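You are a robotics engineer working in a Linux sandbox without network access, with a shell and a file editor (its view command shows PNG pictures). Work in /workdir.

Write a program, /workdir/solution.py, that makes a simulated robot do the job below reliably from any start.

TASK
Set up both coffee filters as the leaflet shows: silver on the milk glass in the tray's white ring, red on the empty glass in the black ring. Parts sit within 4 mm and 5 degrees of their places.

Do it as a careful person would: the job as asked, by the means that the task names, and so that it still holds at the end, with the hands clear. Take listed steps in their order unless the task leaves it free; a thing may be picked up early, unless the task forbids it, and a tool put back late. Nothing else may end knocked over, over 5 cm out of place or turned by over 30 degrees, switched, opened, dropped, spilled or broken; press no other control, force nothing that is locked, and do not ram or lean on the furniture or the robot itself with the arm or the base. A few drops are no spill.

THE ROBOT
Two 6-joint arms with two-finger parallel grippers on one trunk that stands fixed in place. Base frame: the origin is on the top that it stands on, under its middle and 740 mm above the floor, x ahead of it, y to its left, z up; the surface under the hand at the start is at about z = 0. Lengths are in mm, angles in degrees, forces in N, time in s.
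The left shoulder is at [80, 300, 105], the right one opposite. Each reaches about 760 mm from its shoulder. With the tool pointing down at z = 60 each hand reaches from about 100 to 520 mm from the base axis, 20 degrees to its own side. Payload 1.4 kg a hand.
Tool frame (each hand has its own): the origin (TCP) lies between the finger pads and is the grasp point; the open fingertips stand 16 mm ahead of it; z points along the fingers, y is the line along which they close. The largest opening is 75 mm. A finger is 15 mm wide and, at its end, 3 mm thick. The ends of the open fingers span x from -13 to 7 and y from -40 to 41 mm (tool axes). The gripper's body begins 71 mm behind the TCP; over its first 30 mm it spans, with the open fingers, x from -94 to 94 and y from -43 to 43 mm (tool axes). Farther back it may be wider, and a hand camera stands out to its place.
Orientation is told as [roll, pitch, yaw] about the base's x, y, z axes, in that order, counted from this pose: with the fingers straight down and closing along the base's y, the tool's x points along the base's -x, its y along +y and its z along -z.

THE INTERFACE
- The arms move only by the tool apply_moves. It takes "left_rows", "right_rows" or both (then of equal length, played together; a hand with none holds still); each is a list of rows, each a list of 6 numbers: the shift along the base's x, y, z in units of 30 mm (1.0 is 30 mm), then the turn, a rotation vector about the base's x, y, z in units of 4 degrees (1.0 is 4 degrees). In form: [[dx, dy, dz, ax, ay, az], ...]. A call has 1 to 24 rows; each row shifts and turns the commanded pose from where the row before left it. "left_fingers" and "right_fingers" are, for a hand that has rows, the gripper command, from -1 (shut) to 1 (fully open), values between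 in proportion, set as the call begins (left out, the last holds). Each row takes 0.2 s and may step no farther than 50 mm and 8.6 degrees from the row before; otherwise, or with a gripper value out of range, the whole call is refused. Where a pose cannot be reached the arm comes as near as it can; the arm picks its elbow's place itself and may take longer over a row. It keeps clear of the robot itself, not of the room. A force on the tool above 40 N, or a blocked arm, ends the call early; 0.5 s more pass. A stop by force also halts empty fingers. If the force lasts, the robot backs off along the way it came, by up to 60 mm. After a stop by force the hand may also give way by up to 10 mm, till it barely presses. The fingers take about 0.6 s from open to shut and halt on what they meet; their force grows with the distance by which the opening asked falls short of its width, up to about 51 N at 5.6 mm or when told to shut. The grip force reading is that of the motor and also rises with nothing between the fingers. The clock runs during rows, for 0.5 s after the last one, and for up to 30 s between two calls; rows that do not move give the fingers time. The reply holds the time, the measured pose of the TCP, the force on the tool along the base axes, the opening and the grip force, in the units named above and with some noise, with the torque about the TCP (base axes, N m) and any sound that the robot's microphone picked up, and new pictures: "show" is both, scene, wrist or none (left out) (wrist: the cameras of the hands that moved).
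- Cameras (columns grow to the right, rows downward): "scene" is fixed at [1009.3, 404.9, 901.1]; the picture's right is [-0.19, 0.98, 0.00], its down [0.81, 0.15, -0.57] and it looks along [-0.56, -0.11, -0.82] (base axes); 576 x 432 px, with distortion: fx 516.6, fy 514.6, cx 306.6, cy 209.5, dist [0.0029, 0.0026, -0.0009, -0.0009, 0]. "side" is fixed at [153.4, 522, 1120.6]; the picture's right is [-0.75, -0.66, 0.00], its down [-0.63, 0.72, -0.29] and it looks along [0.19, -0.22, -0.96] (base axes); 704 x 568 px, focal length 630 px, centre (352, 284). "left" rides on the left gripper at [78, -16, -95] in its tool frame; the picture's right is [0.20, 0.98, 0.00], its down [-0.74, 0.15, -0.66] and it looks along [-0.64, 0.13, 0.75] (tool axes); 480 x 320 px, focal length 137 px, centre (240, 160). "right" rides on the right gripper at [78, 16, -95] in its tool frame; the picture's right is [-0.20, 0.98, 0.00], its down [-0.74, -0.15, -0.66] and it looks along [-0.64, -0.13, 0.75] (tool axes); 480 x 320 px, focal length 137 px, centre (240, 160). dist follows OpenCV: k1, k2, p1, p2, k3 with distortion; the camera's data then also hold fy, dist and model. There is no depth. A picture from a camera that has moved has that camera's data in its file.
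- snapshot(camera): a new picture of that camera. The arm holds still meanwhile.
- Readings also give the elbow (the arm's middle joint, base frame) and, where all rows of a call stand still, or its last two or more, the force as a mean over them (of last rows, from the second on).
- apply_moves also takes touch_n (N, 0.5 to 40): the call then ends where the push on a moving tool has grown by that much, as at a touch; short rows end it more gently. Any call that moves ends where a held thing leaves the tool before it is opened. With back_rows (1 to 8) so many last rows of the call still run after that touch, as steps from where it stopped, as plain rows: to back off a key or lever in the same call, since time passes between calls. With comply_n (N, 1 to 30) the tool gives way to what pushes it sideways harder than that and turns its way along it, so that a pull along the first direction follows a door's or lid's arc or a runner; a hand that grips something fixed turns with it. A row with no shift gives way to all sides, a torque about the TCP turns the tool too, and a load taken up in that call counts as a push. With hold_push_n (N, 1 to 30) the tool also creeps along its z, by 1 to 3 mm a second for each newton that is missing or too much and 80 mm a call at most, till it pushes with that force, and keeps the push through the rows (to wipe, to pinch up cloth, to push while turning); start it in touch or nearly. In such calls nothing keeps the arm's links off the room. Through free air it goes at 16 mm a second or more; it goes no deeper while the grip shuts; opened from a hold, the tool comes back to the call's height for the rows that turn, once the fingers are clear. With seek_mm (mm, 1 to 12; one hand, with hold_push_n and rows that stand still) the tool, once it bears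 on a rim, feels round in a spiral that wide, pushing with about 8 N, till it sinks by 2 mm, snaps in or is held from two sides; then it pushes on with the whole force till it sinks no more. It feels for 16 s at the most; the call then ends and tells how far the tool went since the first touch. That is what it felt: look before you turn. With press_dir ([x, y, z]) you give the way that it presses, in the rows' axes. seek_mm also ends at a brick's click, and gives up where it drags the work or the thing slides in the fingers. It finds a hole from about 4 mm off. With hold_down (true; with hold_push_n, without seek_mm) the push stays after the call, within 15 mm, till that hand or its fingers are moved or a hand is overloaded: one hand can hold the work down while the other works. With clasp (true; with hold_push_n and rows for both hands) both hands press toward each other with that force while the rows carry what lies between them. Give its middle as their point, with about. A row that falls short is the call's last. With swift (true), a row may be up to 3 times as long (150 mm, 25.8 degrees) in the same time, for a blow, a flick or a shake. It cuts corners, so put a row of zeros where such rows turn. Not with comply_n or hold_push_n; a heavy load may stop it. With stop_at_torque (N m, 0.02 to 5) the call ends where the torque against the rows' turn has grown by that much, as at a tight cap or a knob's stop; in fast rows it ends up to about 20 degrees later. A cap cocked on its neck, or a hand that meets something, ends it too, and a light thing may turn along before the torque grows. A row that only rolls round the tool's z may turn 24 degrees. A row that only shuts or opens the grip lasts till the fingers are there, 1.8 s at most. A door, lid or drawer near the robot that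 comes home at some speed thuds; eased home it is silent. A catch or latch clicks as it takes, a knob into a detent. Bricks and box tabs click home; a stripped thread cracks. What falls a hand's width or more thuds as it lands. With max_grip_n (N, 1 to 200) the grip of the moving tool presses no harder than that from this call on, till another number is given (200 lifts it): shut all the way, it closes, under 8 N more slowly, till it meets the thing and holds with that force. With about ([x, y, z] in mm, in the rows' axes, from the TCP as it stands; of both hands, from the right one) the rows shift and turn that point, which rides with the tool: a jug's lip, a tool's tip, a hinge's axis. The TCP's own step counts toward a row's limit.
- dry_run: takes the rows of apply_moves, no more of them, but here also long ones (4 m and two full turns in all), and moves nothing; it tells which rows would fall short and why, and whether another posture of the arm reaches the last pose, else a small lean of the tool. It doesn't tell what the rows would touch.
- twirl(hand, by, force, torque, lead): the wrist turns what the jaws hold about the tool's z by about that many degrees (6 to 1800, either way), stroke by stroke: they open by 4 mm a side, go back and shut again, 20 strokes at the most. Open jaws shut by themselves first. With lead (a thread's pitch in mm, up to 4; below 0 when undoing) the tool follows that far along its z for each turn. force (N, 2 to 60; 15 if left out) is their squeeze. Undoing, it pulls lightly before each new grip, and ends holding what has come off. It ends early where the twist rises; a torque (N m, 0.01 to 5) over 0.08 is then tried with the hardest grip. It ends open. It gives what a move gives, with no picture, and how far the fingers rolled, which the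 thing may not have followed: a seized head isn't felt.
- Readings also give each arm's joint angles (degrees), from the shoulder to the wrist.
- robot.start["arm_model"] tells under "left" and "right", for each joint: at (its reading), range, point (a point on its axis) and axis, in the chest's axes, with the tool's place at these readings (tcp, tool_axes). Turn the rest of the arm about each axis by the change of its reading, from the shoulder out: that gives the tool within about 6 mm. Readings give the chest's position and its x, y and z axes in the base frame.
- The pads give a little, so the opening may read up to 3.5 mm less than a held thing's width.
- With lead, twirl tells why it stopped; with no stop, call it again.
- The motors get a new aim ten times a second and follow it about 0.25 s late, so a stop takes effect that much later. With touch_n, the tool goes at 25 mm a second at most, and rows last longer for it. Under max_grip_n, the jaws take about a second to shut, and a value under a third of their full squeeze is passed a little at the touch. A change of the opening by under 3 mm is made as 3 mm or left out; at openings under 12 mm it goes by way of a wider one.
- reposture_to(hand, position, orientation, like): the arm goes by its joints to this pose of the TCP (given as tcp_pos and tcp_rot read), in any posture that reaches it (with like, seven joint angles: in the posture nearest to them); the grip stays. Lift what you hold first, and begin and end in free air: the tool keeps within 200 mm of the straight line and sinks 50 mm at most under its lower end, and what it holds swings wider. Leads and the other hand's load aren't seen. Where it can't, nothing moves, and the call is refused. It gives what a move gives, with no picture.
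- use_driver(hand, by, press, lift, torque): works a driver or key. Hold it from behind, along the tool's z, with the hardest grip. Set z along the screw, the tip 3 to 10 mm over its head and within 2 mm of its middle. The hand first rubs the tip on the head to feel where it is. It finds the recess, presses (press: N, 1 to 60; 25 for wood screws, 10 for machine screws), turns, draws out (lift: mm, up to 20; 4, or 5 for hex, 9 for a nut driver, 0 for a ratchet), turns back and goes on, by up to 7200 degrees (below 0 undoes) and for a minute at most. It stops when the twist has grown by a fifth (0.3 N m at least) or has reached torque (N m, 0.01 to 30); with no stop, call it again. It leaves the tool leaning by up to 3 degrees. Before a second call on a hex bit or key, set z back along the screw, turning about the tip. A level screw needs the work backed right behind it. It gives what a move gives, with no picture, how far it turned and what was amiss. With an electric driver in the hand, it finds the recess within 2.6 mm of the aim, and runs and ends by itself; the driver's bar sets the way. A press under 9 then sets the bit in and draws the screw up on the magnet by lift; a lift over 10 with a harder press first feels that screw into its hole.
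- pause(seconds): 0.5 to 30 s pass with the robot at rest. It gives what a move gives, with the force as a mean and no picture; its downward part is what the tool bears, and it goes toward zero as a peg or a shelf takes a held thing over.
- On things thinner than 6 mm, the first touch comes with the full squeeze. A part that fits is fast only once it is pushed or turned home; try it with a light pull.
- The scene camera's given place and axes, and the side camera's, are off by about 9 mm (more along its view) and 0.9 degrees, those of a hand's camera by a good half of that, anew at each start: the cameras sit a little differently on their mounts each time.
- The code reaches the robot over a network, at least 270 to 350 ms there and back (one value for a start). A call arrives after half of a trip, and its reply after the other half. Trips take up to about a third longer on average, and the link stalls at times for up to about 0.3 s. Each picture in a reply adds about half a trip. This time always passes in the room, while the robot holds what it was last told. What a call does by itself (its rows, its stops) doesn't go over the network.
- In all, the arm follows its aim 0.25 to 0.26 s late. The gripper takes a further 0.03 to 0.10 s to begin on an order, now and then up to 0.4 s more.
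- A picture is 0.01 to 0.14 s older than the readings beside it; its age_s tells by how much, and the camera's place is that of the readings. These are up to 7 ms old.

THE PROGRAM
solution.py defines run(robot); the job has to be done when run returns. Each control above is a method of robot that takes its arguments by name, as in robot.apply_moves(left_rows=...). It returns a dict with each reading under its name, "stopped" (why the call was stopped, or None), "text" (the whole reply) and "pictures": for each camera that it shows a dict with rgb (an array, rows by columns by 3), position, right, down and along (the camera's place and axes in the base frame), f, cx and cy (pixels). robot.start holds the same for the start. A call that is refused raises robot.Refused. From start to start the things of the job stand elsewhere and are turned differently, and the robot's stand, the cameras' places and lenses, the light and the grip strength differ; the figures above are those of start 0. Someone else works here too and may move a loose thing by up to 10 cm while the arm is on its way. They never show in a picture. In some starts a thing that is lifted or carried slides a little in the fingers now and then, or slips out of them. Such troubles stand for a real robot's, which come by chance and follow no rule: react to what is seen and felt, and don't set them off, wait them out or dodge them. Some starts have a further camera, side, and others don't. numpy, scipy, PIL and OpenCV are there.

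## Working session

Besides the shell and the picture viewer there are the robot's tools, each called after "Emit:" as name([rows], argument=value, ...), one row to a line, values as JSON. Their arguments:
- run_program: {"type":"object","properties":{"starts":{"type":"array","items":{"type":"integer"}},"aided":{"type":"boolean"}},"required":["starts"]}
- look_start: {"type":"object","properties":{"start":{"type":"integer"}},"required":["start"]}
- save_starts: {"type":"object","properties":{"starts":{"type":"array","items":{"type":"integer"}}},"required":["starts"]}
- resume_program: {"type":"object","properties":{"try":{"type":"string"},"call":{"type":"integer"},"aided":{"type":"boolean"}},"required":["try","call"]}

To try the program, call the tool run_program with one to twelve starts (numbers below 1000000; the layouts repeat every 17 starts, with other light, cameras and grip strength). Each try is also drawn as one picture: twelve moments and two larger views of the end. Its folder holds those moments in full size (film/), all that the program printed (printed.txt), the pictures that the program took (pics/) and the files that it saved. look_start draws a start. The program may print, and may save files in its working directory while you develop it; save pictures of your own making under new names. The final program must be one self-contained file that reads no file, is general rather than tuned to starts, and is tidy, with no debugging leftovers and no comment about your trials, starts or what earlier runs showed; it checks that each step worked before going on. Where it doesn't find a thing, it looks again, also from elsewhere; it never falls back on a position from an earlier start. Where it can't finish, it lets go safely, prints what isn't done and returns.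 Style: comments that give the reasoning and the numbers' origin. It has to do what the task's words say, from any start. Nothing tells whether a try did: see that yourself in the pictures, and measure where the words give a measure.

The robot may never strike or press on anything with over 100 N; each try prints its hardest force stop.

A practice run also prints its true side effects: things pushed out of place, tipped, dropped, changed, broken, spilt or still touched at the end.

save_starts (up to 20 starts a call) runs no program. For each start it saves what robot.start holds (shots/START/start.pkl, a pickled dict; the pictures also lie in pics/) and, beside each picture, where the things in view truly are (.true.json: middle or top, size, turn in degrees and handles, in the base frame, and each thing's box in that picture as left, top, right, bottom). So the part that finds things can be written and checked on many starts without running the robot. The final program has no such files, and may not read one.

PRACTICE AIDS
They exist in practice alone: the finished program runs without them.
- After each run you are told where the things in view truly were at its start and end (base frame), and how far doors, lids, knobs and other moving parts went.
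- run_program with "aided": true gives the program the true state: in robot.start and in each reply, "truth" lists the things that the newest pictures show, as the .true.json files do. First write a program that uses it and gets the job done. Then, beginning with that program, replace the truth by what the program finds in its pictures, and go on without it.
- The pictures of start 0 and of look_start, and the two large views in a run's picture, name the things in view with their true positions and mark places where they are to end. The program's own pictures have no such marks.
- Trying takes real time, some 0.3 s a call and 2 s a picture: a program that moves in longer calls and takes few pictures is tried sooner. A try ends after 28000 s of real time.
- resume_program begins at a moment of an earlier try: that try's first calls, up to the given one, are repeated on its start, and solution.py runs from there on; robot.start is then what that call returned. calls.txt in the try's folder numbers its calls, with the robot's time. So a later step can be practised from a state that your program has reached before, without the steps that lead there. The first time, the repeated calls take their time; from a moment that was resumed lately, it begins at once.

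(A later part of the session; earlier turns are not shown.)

Emit:
run_program(starts=[2,0,3,5], aided=true)

```text
start 2: the program ran to its end; ended at 1193 s after 430 calls; force stops 0; side effects: none; picture: runs/016_start2/film.png
truly, at the start (base frame, mm): coffee tray middle [357.0, -155.0, 10.0], turned -34.0 degrees; milk glass middle [555.0, -287.0, 41.0], turned -87.0 degrees; silver filter saucer middle [334.0, 124.0, 9.0], turned -110.0 degrees; silver filter chamber middle [418.0, 39.0, 26.0], turned 21.0 degrees; silver filter tamper middle [805.0, -272.0, 19.0], turned 167.0 degrees; silver filter lid middle [135.0, -152.0, 16.0], turned 78.0 degrees; empty glass middle [65.0, 78.0, 41.0], turned -46.0 degrees; red filter saucer middle [403.0, -420.0, 9.0], turned -171.0 degrees; red filter chamber middle [641.0, -420.0, 26.0], turned 131.0 degrees; red filter tamper middle [220.0, 50.0, 19.0], turned 77.0 degrees; red filter lid middle [503.0, -517.0, 16.0], turned -40.0 degrees; leaflet middle [682.0, 18.0, 133.0], turned -47.0 degrees
truly, at the end (base frame, mm): coffee tray middle [357.0, -155.0, 10.0], turned -34.0 degrees; milk glass middle [305.0, -120.0, 50.0], turned -52.0 degrees; silver filter saucer middle [305.0, -120.0, 93.0], turned -130.0 degrees; silver filter chamber middle [304.0, -120.0, 119.0], turned 26.0 degrees; silver filter tamper middle [303.0, -121.0, 128.0], turned -131.0 degrees; silver filter lid middle [303.0, -120.0, 154.0], turned 90.0 degrees; empty glass middle [409.0, -189.0, 50.0], turned -128.0 degrees; red filter saucer middle [408.0, -189.0, 93.0], turned -133.0 degrees; red filter chamber middle [407.0, -190.0, 119.0], turned 161.0 degrees; red filter tamper middle [407.0, -188.0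, 128.0], turned 29.0 degrees; red filter lid middle [407.0, -189.0, 154.0], turned 4.0 degrees
Both filters are set up.

start 0: the program ran to its end; ended at 1294 s after 467 calls; force stops 0; side effects: none; picture: runs/016_start0/film.png
truly, at the start (base frame, mm): coffee tray middle [333.0, 409.0, 10.0], turned -166.0 degrees; milk glass middle [381.0, 131.0, 41.0], turned -18.0 degrees; silver filter saucer middle [597.0, 241.0, 9.0], turned 48.0 degrees; silver filter chamber middle [450.0, 263.0, 26.0], turned 176.0 degrees; silver filter tamper middle [235.0, -14.0, 19.0], turned -128.0 degrees; silver filter lid middle [636.0, 494.0, 16.0], turned 109.0 degrees; empty glass middle [637.0, 346.0, 41.0], turned 51.0 degrees; red filter saucer middle [152.0, 100.0, 9.0], turned -60.0 degrees; red filter chamber middle [291.0, 75.0, 26.0], turned 126.0 degrees; red filter tamper middle [722.0, 392.0, 19.0], turned 172.0 degrees; red filter lid middle [401.0, 27.0, 16.0], turned -125.0 degrees; leaflet middle [603.0, 7.0, 133.0], turned -132.0 degrees
truly, at the end (base frame, mm): coffee tray middle [333.0, 409.0, 10.0], turned -166.0 degrees; milk glass middle [392.0, 426.0, 50.0], turned 29.0 degrees; silver filter saucer middle [393.0, 425.0, 93.0], turned 65.0 degrees; silver filter chamber middle [393.0, 424.0, 119.0], turned -157.0 degrees; silver filter tamper middle [392.0, 424.0, 128.0], turned -28.0 degrees; silver filter lid middle [392.0, 424.0, 154.0], turned 92.0 degrees; empty glass middle [273.0, 394.0, 50.0], turned 100.0 degrees; red filter saucer middle [273.0, 394.0, 93.0], turned 26.0 degrees; red filter chamber middle [274.0, 394.0, 119.0], turned -168.0 degrees; red filter tamper middle [274.0, 393.0, 128.0],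 turned -169.0 degrees; red filter lid middle [274.0, 393.0, 154.0], turned -63.0 degrees
Both filters are set up.

start 3: the program ran to its end; ended at 1444 s after 496 calls; force stops 0; side effects: none; picture: runs/016_start3/film.png
truly, at the start (base frame, mm): coffee tray middle [322.0, -267.0, 10.0], turned 146.0 degrees; milk glass middle [125.0, -496.0, 41.0], turned 87.0 degrees; silver filter saucer middle [568.0, 124.0, 9.0], turned 9.0 degrees; silver filter chamber middle [310.0, -33.0, 26.0], turned 74.0 degrees; silver filter tamper middle [526.0, -578.0, 19.0], turned 48.0 degrees; silver filter lid middle [315.0, 134.0, 16.0], turned 10.0 degrees; empty glass middle [133.0, 41.0, 41.0], turned -13.0 degrees; red filter saucer middle [263.0, -512.0, 9.0], turned -103.0 degrees; red filter chamber middle [377.0, -465.0, 26.0], turned 18.0 degrees; red filter tamper middle [187.0, -52.0, 19.0], turned -58.0 degrees; red filter lid middle [233.0, -704.0, 16.0], turned -153.0 degrees
truly, at the end (base frame, mm): coffee tray middle [322.0, -267.0, 10.0], turned 146.0 degrees; milk glass middle [373.0, -301.0, 50.0], turned 179.0 degrees; silver filter saucer middle [373.0, -301.0, 93.0], turned 15.0 degrees; silver filter chamber middle [374.0, -301.0, 119.0], turned 26.0 degrees; silver filter tamper middle [374.0, -300.0, 128.0], turned 100.0 degrees; silver filter lid middle [374.0, -300.0, 154.0], turned -51.0 degrees; empty glass middle [270.0, -232.0, 50.0], turned -44.0 degrees; red filter saucer middle [271.0, -232.0, 93.0], turned -19.0 degrees; red filter chamber middle [272.0, -232.0, 119.0], turned 80.0 degrees; red filter tamper middle [271.0, -233.0, 128.0], turned -115.0 degrees; red filter lid middle [272.0, -232.0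, 154.0], turned -57.0 degrees
milk glass: the milk glass is not where it was
red lid: no clear way
Both filters are set up.

start 5: the program ran to its end; ended at 1283 s after 452 calls; force stops 0; side effects: none; picture: runs/016_start5/film.png
truly, at the start (base frame, mm): coffee tray middle [309.0, -215.0, 10.0], turned -118.0 degrees; milk glass middle [518.0, -235.0, 41.0], turned 79.0 degrees; silver filter saucer middle [234.0, -6.0, 9.0], turned -138.0 degrees; silver filter chamber middle [135.0, 27.0, 26.0], turned 47.0 degrees; silver filter tamper middle [445.0, -370.0, 19.0], turned 150.0 degrees; silver filter lid middle [71.0, 110.0, 16.0], turned 157.0 degrees; empty glass middle [145.0, -99.0, 41.0], turned -177.0 degrees; red filter saucer middle [418.0, -547.0, 9.0], turned -106.0 degrees; red filter chamber middle [760.0, -339.0, 26.0], turned 178.0 degrees; red filter tamper middle [263.0, 176.0, 19.0], turned -64.0 degrees; red filter lid middle [630.0, -381.0, 16.0], turned 104.0 degrees; leaflet middle [584.0, -27.0, 133.0], turned -35.0 degrees
truly, at the end (base frame, mm): coffee tray middle [309.0, -215.0, 10.0], turned -118.0 degrees; milk glass middle [339.0, -160.0, 50.0], turned 99.0 degrees; silver filter saucer middle [339.0, -160.0, 93.0], turned -141.0 degrees; silver filter chamber middle [340.0, -160.0, 119.0], turned 18.0 degrees; silver filter tamper middle [339.0, -160.0, 128.0], turned 171.0 degrees; silver filter lid middle [339.0, -160.0, 154.0], turned 64.0 degrees; empty glass middle [280.0, -270.0, 50.0], turned 122.0 degrees; red filter saucer middle [280.0, -270.0, 93.0], turned -72.0 degrees; red filter chamber middle [280.0, -270.0, 119.0], turned -141.0 degrees; red filter tamper middle [279.0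, -269.0, 128.0], turned -163.0 degrees; red filter lid middle [280.0, -270.0, 154.0], turned 111.0 degrees
Both filters are set up.
```

```bash
cd /workdir; ls; ls src dev runs 2>/dev/null | head -80; wc -l src/*.py
```

```text
dev
pics
runs
shots
solution.py
src
start0
tmp
dev:
__pycache__
ba.py
ba2.py
base0.py
bias.py
build.py
coll0.py
e1.py
e2.py
e3.py
e4.py
e5.py
e6.py
e7.py
ed.py
ex.py
geo.py
kin.py
kin0.py
lib.py
main.py
mont.py
o.sh
plan_all.py
rect.py
s1.py
show.py
stub.sh

runs:
006_start0
006_start1
006_start2
006_start3
006_start4
006_start5
006_start6
006_start7
006_start8
012_start7
012_start9
013_start0
013_start1
013_start15
013_start2
013_start4
014_start2
015_start1
015_start2
015_start4
016_start0
016_start2
016_start3
016_start5

src:
__pycache__
a_kin.py
b_see.py
c_map.py
d_room.py
e_move.py
f_plan.py
g_job.py
  212 src/a_kin.py
  352 src/b_see.py
  138 src/c_map.py
  175 src/d_room.py
  102 src/e_move.py
  182 src/f_plan.py
  484 src/g_job.py
 1645 total
```

```bash
cd /workdir; cat dev/build.py; cat dev/stub.sh; cat dev/o.sh; cat dev/main.py; cat dev/ed.py; cat solution.py
```

```text
"""python3 dev/build.py [out] : final single file from src sections"""
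import glob,sys,re
src=''.join(open(f).read() for f in sorted(glob.glob('/workdir/src/[a-z]_*.py')))
src=''.join(l for l in src.splitlines(True) if not l.rstrip().endswith('# DEV'))
out=sys.argv[1] if len(sys.argv)>1 else '/workdir/tmp/final.py'
compile(src,out,'exec');open(out,'w').write(src)
print(out,len(src.splitlines()),'lines; longest',max(map(len,src.splitlines())),[w for w in('log(\'','SHOTS','MOVES','HOOK','DEV') if w in src])
#!/bin/bash
printf "import sys; sys.path.insert(0,'/workdir/dev')\nfrom main import run\n" > /workdir/solution.py
#!/bin/bash
# dev/o.sh RUN [from-pattern [to-pattern]] : log without motion lines
f=$(ls -d /workdir/runs/$1*|head -1)/out.txt
if [ -n "$2" ]; then sed -n "/$2/,/${3:-zzzz}/p" $f; else cat $f; fi | grep -v "^   [a-z]" | sed -E 's/array//g; s/([0-9]\.[0-9][0-9])[0-9]+/\1/g' | tr -s ' ' | cut -c1-200
"""dev entry: runs src sections with logging, records all calls, saves checkpoints.
resume: write 'RUN tag' into /workdir/tmp/resume (consumed only when robot.start time > 0)"""
import glob,pickle,time,traceback,sys,types,os,copyreg
SRC=''.join(open(f).read() for f in sorted(glob.glob('/workdir/src/[a-z]_*.py')))
def load(out,src=SRC,fn='all.py'):
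    import numpy as np
    np.set_printoptions(precision=2,suppress=True,linewidth=250,legacy='1.25')
    def log(*a): print(*[round(float(x),2) if isinstance(x,(float,np.floating)) else x for x in a],file=out,flush=True)
    m=sys.modules['sol']=types.ModuleType('sol');G=m.__dict__
    G.update(log=log,MOVES=[],SHOTS=[],HOOK=lambda job,tag:job);open(fn,'w').write(src);exec(compile(src,fn,'exec'),G)
    G['View'].__getstate__=lambda s:{k:v for k,v in s.__dict__.items() if k not in('tint','image','edges','open')}
    G['Hands'].__getstate__=lambda s:{k:v for k,v in s.__dict__.items() if k!='robot'}
    G['Mark'].__getstate__=lambda s:{k:v for k,v in s.__dict__.items() if k!='shape'}
    def mark(s,d): s.__dict__.update(d);s.shape=G['SHAPES'][s.name]
    G['Mark'].__setstate__=mark
    return G
def restore(run,tag):
    n,job=pickle.load(open(sorted(glob.glob(f'/workdir/runs/{run}*'))[0]+f'/ck_{tag}.pkl','rb'))
    for v in job.views:v.place().develop(v.arm.table)
    return job
class Rec:
    def __init__(s,r): s._r=r;s.start=r.start;s.Refused=r.Refused;s.calls=[('start',{},r.start)];s.before=0
    def __getattr__(s,n):
        def f(**k):
            r=getattr(s._r,n)(**k);s.calls.append((n,k,r));return r
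        return f
def dump(G):
    pickle.dump(G['MOVES'],open('moves.pkl','wb'))
    import cv2,numpy as np
    S=[];W=[]
    for tag,v,n,place,axis,mask in G['SHOTS']:
        F=G['frame_about'](axis);P,_=G['SHAPES'][n].outline((v.eye-place)@F,48)
        S.append((tag,n,cv2.imencode('.png',v.rgb)[1],np.packbits(mask>.5),v.pixels(place+P@F.T)));W.append((tag,v,n,place,axis))
    pickle.dump(S,open('shots.pkl','wb'));pickle.dump(W,open('views.pkl','wb'))
def run(robot):
    out=open('out.txt','w');G=load(out);r=Rec(robot);t=time.process_time();wait=[None]
    def hook(job,tag):
        tag=tag.replace(' ','_')
        if tag=='start':
            if robot.start['time_s']>0:
                run,wait[0]=open('/workdir/tmp/resume').read().split()[:2];job=restore(run,wait[0]);job.hands.robot=r
                if os.path.exists('/workdir/tmp/patch.py'):exec(open('/workdir/tmp/patch.py').read(),dict(G,job=job))
            return job
        if wait[0] not in(None,tag):return None
        wait[0]=None;pickle.dump((len(r.calls)-1,job),open(f'ck_{tag}.pkl','wb'));G['log']('CK',tag,'call',len(r.calls)-1);return job
    G['HOOK']=hook
    try: G['run'](r)
    except Exception: traceback.print_exc(file=out);print(traceback.format_exc()[-400:])
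    finally:
        print('cpu',time.process_time()-t,file=out,flush=True);pickle.dump([(n,k,{a:b for a,b in x.items() if a!='pictures'}) for n,k,x in r.calls],open('calls.pkl','wb'));dump(G)
def sub(p,a,b,n=1):
    s=open(p).read();assert s.count(a)>=1,(p,a);assert n==0 or s.count(a)==n,(p,a,s.count(a));open(p,'w').write(s.replace(a,b))
def between(p,a,b,new):
    s=open(p).read();i=s.index(a);j=s.index(b,i);open(p,'w').write(s[:i]+new+s[j:])
A,B,C,D,E,F,G=(f'/workdir/src/{n}.py' for n in('a_kin','b_see','c_map','d_room','e_move','f_plan','g_job'))
import sys; sys.path.insert(0,'/workdir/dev')
from main import run
```

```bash
cd /workdir; cat src/a_kin.py src/e_move.py
```

```text
"""Sets up two Vietnamese coffee filters on their glasses, guided by the hand cameras."""
from contextlib import suppress
from functools import lru_cache
from types import SimpleNamespace

import cv2
import numpy as np
from scipy.sparse.csgraph import dijkstra
from scipy.spatial.transform import Rotation

# ---------------------------------------------------------------------------------------
# The arms.  Lengths are in mm and angles in degrees; link lengths are those of arm_model.
# ---------------------------------------------------------------------------------------
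SIDE = {'left': 1, 'right': -1}
LIMITS = np.array([[-145, 170], [-85, 115], [30, 172], [-85, 85], [5, 175], [-114, 114]])
UPPER_ARM, FOREARM = 264.0, np.array([245.0, 0, 60])
WRIST, HAND = np.array([0, 0, -74.0]), np.array([-44, 0, -166.3])
DOWN = np.diag([-1.0, 1, -1])           # the tool's axes with the fingers straight down
UP = np.array([0.0, 0, 1])


def turn(axis, angle):
    """Rotation matrices about x, y or z (0, 1, 2) for any array of angles."""
    angle = np.radians(angle)
    i, j = (axis + 1) % 3, (axis + 2) % 3
    m = np.zeros(np.shape(angle) + (3, 3))
    m[..., axis, axis] = 1
    m[..., i, i] = m[..., j, j] = np.cos(angle)
    m[..., j, i] = np.sin(angle)
    m[..., i, j] = -np.sin(angle)
    return m


def twist(small):
    """Rotation matrices for small turns about x, y and z."""
    return turn(0, small[..., 0]) @ turn(1, small[..., 1]) @ turn(2, small[..., 2])


def apply(matrix, vector):
    return (matrix @ np.asarray(vector, float)[..., None])[..., 0]


def norm(vector):
    return np.linalg.norm(vector, axis=-1)


def unit(vector):
    return vector / np.maximum(norm(vector), 1e-9)[..., None]


def bearing(vector):
    return np.degrees(np.arctan2(vector[..., 1], vector[..., 0]))


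def attitude(heading, tilt, roll=0.0):
    """Tool axes with the fingers raised by tilt from straight down, toward heading."""
    return turn(2, heading) @ turn(1, -np.asarray(tilt)) @ turn(2, roll) @ DOWN


def foot(side):
    return np.array([60.0, 300.0 * side, 0.0])


def forward(side, q):
    """TCP, tool axes, and a point on and the direction of each joint's axis."""
    q = np.moveaxis(np.asarray(q, float), -1, 0)
    swing = turn(2, -side * q[0])
    shoulder = foot(side) + swing @ [20, 0, 105]
    elbow = shoulder + swing @ turn(1, q[1]) @ [0, 0, UPPER_ARM]
    wrist = elbow + swing @ turn(1, q[1] + q[2] - 90) @ FOREARM
    pitch = swing @ turn(1, q[1] + q[2] + q[3] - 180)
    knuckle = wrist + pitch @ WRIST
    hand = pitch @ turn(0, side * (q[4] - 90)) @ turn(2, side * q[5])
    across = swing[..., 1]
    points = np.stack([0 * elbow + foot(side), shoulder, elbow, wrist, knuckle, knuckle], -2)
    axes = np.stack([-side * swing[..., 2], across, across, across,
                     side * pitch[..., 0], side * hand[..., 2]], -2)
    return knuckle + hand @ HAND, hand @ DOWN, points, axes


def inverse(side, position, axes):
    """Joint angles (elbow up) for a tool pose; NaN where the arm is too short."""
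    hand = axes @ DOWN
    knuckle = position - hand @ HAND - foot(side)
    swing = bearing(knuckle)
    m = turn(2, -swing) @ hand
    pitch = np.arctan2(m[..., 0, 2], m[..., 2, 2])
    out = norm(knuckle[..., :2]) - 20 - WRIST[2] * np.sin(pitch)
    up = knuckle[..., 2] - 105 - WRIST[2] * np.cos(pitch)
    fore = norm(FOREARM)
    cosine = (out ** 2 + up ** 2 - UPPER_ARM ** 2 - fore ** 2) / (2 * UPPER_ARM * fore)
    bend = np.arccos(np.where(np.abs(cosine) < 1, cosine, np.nan))
    lift = np.arctan2(out, up) - np.arctan2(fore * np.sin(bend), UPPER_ARM + fore * cosine)
    elbow = bend + np.arctan2(FOREARM[2], FOREARM[0])
    return np.degrees(np.stack([
        -side * np.radians(swing), lift, elbow, pitch + np.pi - lift - elbow,
        np.pi / 2 - side * np.arcsin(np.clip(m[..., 1, 2], -1, 1)),
        side * np.arctan2(m[..., 1, 0], m[..., 1, 1])], -1))


def refined(side, q, position, axes):
    """Joint readings are rounded to 0.1 degrees; the reading of the tool's pose adds what was lost."""
    tcp, tool, points, directions = forward(side, q)
    slopes = np.c_[np.radians(np.cross(directions, tcp - points)), directions]
    misses = np.r_[position - tcp, Rotation.from_matrix(axes @ tool.T).as_rotvec(degrees=True)]
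    return q + np.linalg.solve(slopes @ slopes.T + np.eye(6), slopes @ misses)


def in_range(q):
    return np.all((q > LIMITS[:, 0]) & (q < LIMITS[:, 1]), axis=-1)


def gravity_load(side, q, payload=0.0):
    """Torque of the links' weights about each joint (N m), from rough link masses (kg)."""
    _, tool, points, axes = forward(side, q)
    p = np.moveaxis(points, -2, 0)
    links = [((p[1] + p[2]) / 2, 1.47), ((p[2] + p[3]) / 2, 0.98), (0.3 * p[3] + 0.7 * p[4], 0.47),
             (p[4] + 20 * tool[..., 2], 0.4), (p[4] + 75 * tool[..., 2], 0.5), (p[4] + 166 * tool[..., 2], payload)]
    load = np.zeros(np.shape(q))
    for last, (centre, mass) in enumerate(links, 1):
        torque = np.cross(centre[..., None, :] - points, [0, 0, -9.81e-3 * mass])
        load[..., :last + 1] += (torque * axes).sum(-1)[..., :last + 1]
    return load


# The readings come from the motors, so the true pose differs from them.  The difference is
# described by the numbers below, which are fitted to the pictures while the job is done.
# Each row: what it is, its usual value and its spread, both measured on this kind of arm.
OFFSET, SHIFT, LEAN = slice(0, 6), slice(6, 9), slice(9, 12)
CAMERA_SHIFT, CAMERA_TURN, SAG, PLAY = slice(12, 15), slice(15, 18), slice(18, 24), slice(24, 30)
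USUAL, SPREAD = np.hstack([
    [[0] * 6, [0.5, 0.6, 0.6, 3, 2.5, 2.5]],                            # zero of each joint
    [[0] * 3, [15] * 3],                                                # place of the foot
    [[0, -0.9, 0], [0.4, 0.4, 0.3]],                                    # lean of the foot
    [[0] * 3, [4] * 3],                                                 # camera on its mount
    [[0] * 3, [0.4] * 3],
    [[0, 0.05, 0.04, 0.4, 0.3, 0], [0.001, 0.03, 0.03, 0.2, 0.2, 0.001]],   # degrees per N m
    [[0.15, 0.03, 0.02, 0.02, 0.06, 0.07], [0.07, 0.03, 0.03, 0.04, 0.05, 0.05]]])  # gear play


class Arm:
    """What is known of one arm: its errors, and where it was last sent and last read."""

    def __init__(self, name):
        self.name, self.side = name, SIDE[name]
        self.errors = USUAL.copy()
        self.mount = np.array([78, -16 * self.side, -95.3])      # the camera, in tool axes
        along = unit(np.array([-0.6428, 0.1335 * self.side, 0.7544]))
        right = unit(np.cross(along, UP))
        self.lens = np.array([right, np.cross(along, right), along])
        self.q = self.aim = self.command = self.width = self.held = self.table = None
        self.slack = np.zeros(6)                                 # the side each gear's play lies on
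        # Friction and bias of the unloaded joints, in degrees; the moves made refine both.
        self.friction, self.bias, self.moves = np.array([0.53, 0.37, 0.45, 0.67, 0.69, 0.69]), np.zeros(6), np.zeros(6)

    def lag(self, q):
        """A joint comes to rest short of its aim: by so much either way, about this middle.
        Its friction grows with its load, and it gives way to weight that the robot does not know of."""
        own = gravity_load(self.side, q)
        load = gravity_load(self.side, q, 0.2 if self.held and self.held.name.endswith('glass') else 0)
        return (self.friction + np.abs(load) * [0, 0.11, 0.11, 0.43, 0.33, 0],
                self.bias - own * [0, 0.02, 0.03, 0.09, 0.55, 0] - (load - own) * [0, 0.48, 0.34, 2, 1, 0])

    def true_joints(self, q, slack=0.0, errors=None):
        e = self.errors if errors is None else errors
        return q + e[..., OFFSET] + e[..., SAG] * gravity_load(self.side, q) + e[..., PLAY] * slack

    def stand(self, points, errors=None):
        """Moves points from where the foot is said to stand to where it does."""
        e = self.errors if errors is None else errors
        return foot(self.side) + e[..., SHIFT] + apply(twist(e[..., LEAN]), points - foot(self.side))

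    def tool(self, q, slack=0.0, errors=None):
        """True TCP and tool axes at readings q."""
        e = self.errors if errors is None else errors
        position, axes = forward(self.side, self.true_joints(q, slack, e))[:2]
        return self.stand(position, e), twist(e[..., LEAN]) @ axes

    def camera(self, q, slack=0.0, errors=None):
        """True place of the camera, and its right, down and along as rows."""
        e = self.errors if errors is None else errors
        position, axes = self.tool(q, slack, e)
        lens = self.lens @ np.swapaxes(axes @ twist(e[..., CAMERA_TURN]), -1, -2)
        return position + apply(axes, self.mount + e[..., CAMERA_SHIFT]), lens

    def joints_for(self, position, axes):
        """The readings at which the tool truly has this pose."""
        back = twist(self.errors[LEAN]).T
        position = foot(self.side) + apply(back, position - foot(self.side) - self.errors[SHIFT])
        true = inverse(self.side, position, back @ axes)
        q = true - self.errors[OFFSET]
        return q + true - self.true_joints(q)

    def point(self, q, point):
        """Where a point given in tool axes truly is."""
        position, axes = self.tool(q, self.slack)
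        return position + apply(axes, point)

    def raised(self, q, point, height):
        """The readings with the point that much higher by the shoulder alone."""
        lever = norm((self.point(q, point) - foot(self.side))[..., :2]) - 20
        return q - np.degrees(height / lever)[..., None] * np.eye(6)[1]

    def steered(self, q, point, target, shoulder=True):
        """The readings that bring the point to the target by the two wrist joints, which swing it,
        and the shoulder, which lowers it; what these cannot do is left undone."""
        joints = np.eye(6)[[1, 3, 4]] * [[shoulder], [1], [1]]
        for _ in range(3):
            here = self.point(q, point)
            slopes = (self.point(q + 0.01 * joints, point) - here) / 0.01
            q = q + np.linalg.solve(slopes @ slopes.T + 0.3 * np.eye(3), slopes @ (target - here)) @ joints
        return q


# ---------------------------------------------------------------------------------------
# Moving.  The joints stick and stop short of their aim, so each aim leads by the friction.
# ---------------------------------------------------------------------------------------
class Setback(Exception):
    """A step did not go as planned; the job takes stock and tries it again."""


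class Hands:
    def __init__(self, robot):
        self.robot, self.arms = robot, [Arm(name) for name in SIDE]
        self.read(robot.start)
        for arm in self.arms:
            arm.aim, arm.command = arm.q, forward(arm.side, arm.q)[:2]

    def read(self, reply):
        for arm in self.arms:
            roll, pitch, yaw = reply[f'{arm.name}_tcp_rot']
            q = refined(arm.side, np.delete(reply[f'{arm.name}_joint angles'], 2),       # one angle is a dummy
                        reply[f'{arm.name}_tcp_pos'], turn(2, yaw) @ turn(1, pitch) @ turn(0, roll) @ DOWN)
            if arm.q is not None:
                arm.slack = np.clip(arm.slack - (q - arm.q) / 0.15, -1, 1)
            arm.q, arm.width = q, reply[f'{arm.name}_width']
        self.time = reply['time_s']  # DEV

    def play(self, arm, aims, opening=None, look=False):
        """Sends joint aims as rows; returns the hand camera's view if asked for."""
        rows, (position, axes) = [], arm.command
        for to_position, to_axes in zip(*forward(arm.side, aims)[:2]):
            shift, spin = to_position - position, Rotation.from_matrix(to_axes @ axes.T).as_rotvec(degrees=True)
            count = int(max(norm(shift) / 49, norm(spin) / 8.5)) + 1
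            # The robot keeps 0.1 mm and 0.01 degrees of a row; rounding here keeps the sum exact.
            shift, spin = np.round(shift / count, 1), np.round(spin / count, 2)
            position, axes = position + count * shift, Rotation.from_rotvec(count * spin, degrees=True).as_matrix() @ axes
            rows += [[*shift / 30, *spin / 4]] * count
        order = {f'{arm.name}_rows': np.array(rows).tolist()}
        if opening is not None:
            order[f'{arm.name}_fingers'] = float(np.clip(opening / 37.5 - 1, -1, 1))
        try:
            reply = self.robot.apply_moves(**order, show='wrist' if look else 'none')
        except self.robot.Refused as refusal:
            raise Setback(f'a move was refused: {refusal}') from refusal
        before = arm.q  # DEV
        self.read(reply)
        arm.aim, arm.command = aims[-1], (position, axes)
        MOVES.append((self.time, arm.name, arm.held and arm.held.name, before, np.array(aims), arm.q, reply[f'{arm.name}_contact_force']))  # DEV
        if reply['stopped'] or 'out of reach' in reply['text']:
            log('STOP', reply['text'][:300].split('time_s')[0], [l for l in reply['text'].split('\n') if 'reach' in l], arm.q, aims[-1])  # DEV
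            arm.aim, arm.command = arm.q, forward(arm.side, arm.q)[:2]       # it goes on from where it got to
            raise Setback(reply['stopped'] or 'the arm could not reach its aim')
        return View(arm, reply['pictures'][arm.name]) if look else None

    def rest(self, arm, opening=None, look=False):
        """Stands still, for a picture or while the fingers move."""
        return self.play(arm, [arm.aim] * (1 if opening is None else 4), opening, look)

    def glide(self, arm, goal, look=False, free=True):
        """Goes to these readings, easing in and out.  What each joint then misses teaches its
        friction, unless the move may end in touch with something."""
        start, pose = arm.q, forward(arm.side, np.linspace(arm.q, goal, 9))
        turned = Rotation.from_matrix(pose[1][1:] @ np.swapaxes(pose[1][:-1], 1, 2)).magnitude()
        # At most 32 mm and 6.5 degrees a row in the fastest part, well within what a row may do.
        rows = int(4 * np.pi * max(norm(np.diff(pose[0], axis=0)).max() / 32, np.degrees(turned).max() / 6.5)) + 3
        if rows > 19:
            self.glide(arm, (start + goal) / 2, free=free)
            return self.glide(arm, goal, look, free)
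        way = np.sign(goal - start) * (np.abs(goal - start) > 0.05)
        eased = (1 - np.cos(np.pi * np.minimum(np.arange(1, rows + 3) / rows, 1))) / 2
        path = start + np.outer(eased, goal - start)
        friction, bias = arm.lag(path)
        # The last aim lies in the middle of the dead band, where the joints do not creep on.
        view = self.play(arm, [*(path + bias + way * friction), goal + bias[-1]], look=look)
        log('   glide', arm.name, rows, 'miss', arm.q - goal, 'mm', forward(arm.side, arm.q)[0] - pose[0][-1])  # DEV
        if free:
            moved = np.abs(goal - start) > 1
            arm.moves = arm.moves + moved
            lesson = np.clip(goal - arm.q, -0.6, 0.6) * moved * np.maximum(1 / (arm.moves + 10), 0.04)
            arm.bias, arm.friction = arm.bias + lesson, arm.friction + lesson * way
        return view

    def line_up(self, arm, point, target, within, shoulder=True):
        """Swings the wrist until the shoulder alone will bring the point to the target, and
        returns the readings for that.  An aim that is held for just one row moves a wrist joint
        by about 0.45 of what it has beyond the friction, and so in steps of 0.1 degrees."""
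        wrist, urge = np.array([0, 0, 0, 1, 1, 0]), np.zeros(6)
        for _ in range(8):
            goal = arm.steered(arm.q, point, target, shoulder)
            change, before = (goal - arm.q) * wrist, arm.q
            if norm(arm.point(goal - change, point) - arm.point(goal, point)) < within:
                break
            change = change * (np.abs(change) > 0.05)
            if np.abs(change).max() > 0.7:
                self.glide(arm, arm.q + change, free=False)
                continue
            friction, bias = arm.lag(before)
            pulse = np.sign(change) * (1.1 * friction + 0.2 + urge) + change / 0.5
            self.play(arm, before + bias + [pulse, change, change])
            urge = (urge + 0.2) * ((arm.q - before) * change < 0.4 * change ** 2)     # it stuck: urge it on
            log('   pulse', change[3:5], 'did', arm.q - before)  # DEV
        goal = arm.steered(arm.q, point, target, shoulder)
        return goal - (goal - arm.q) * wrist
```

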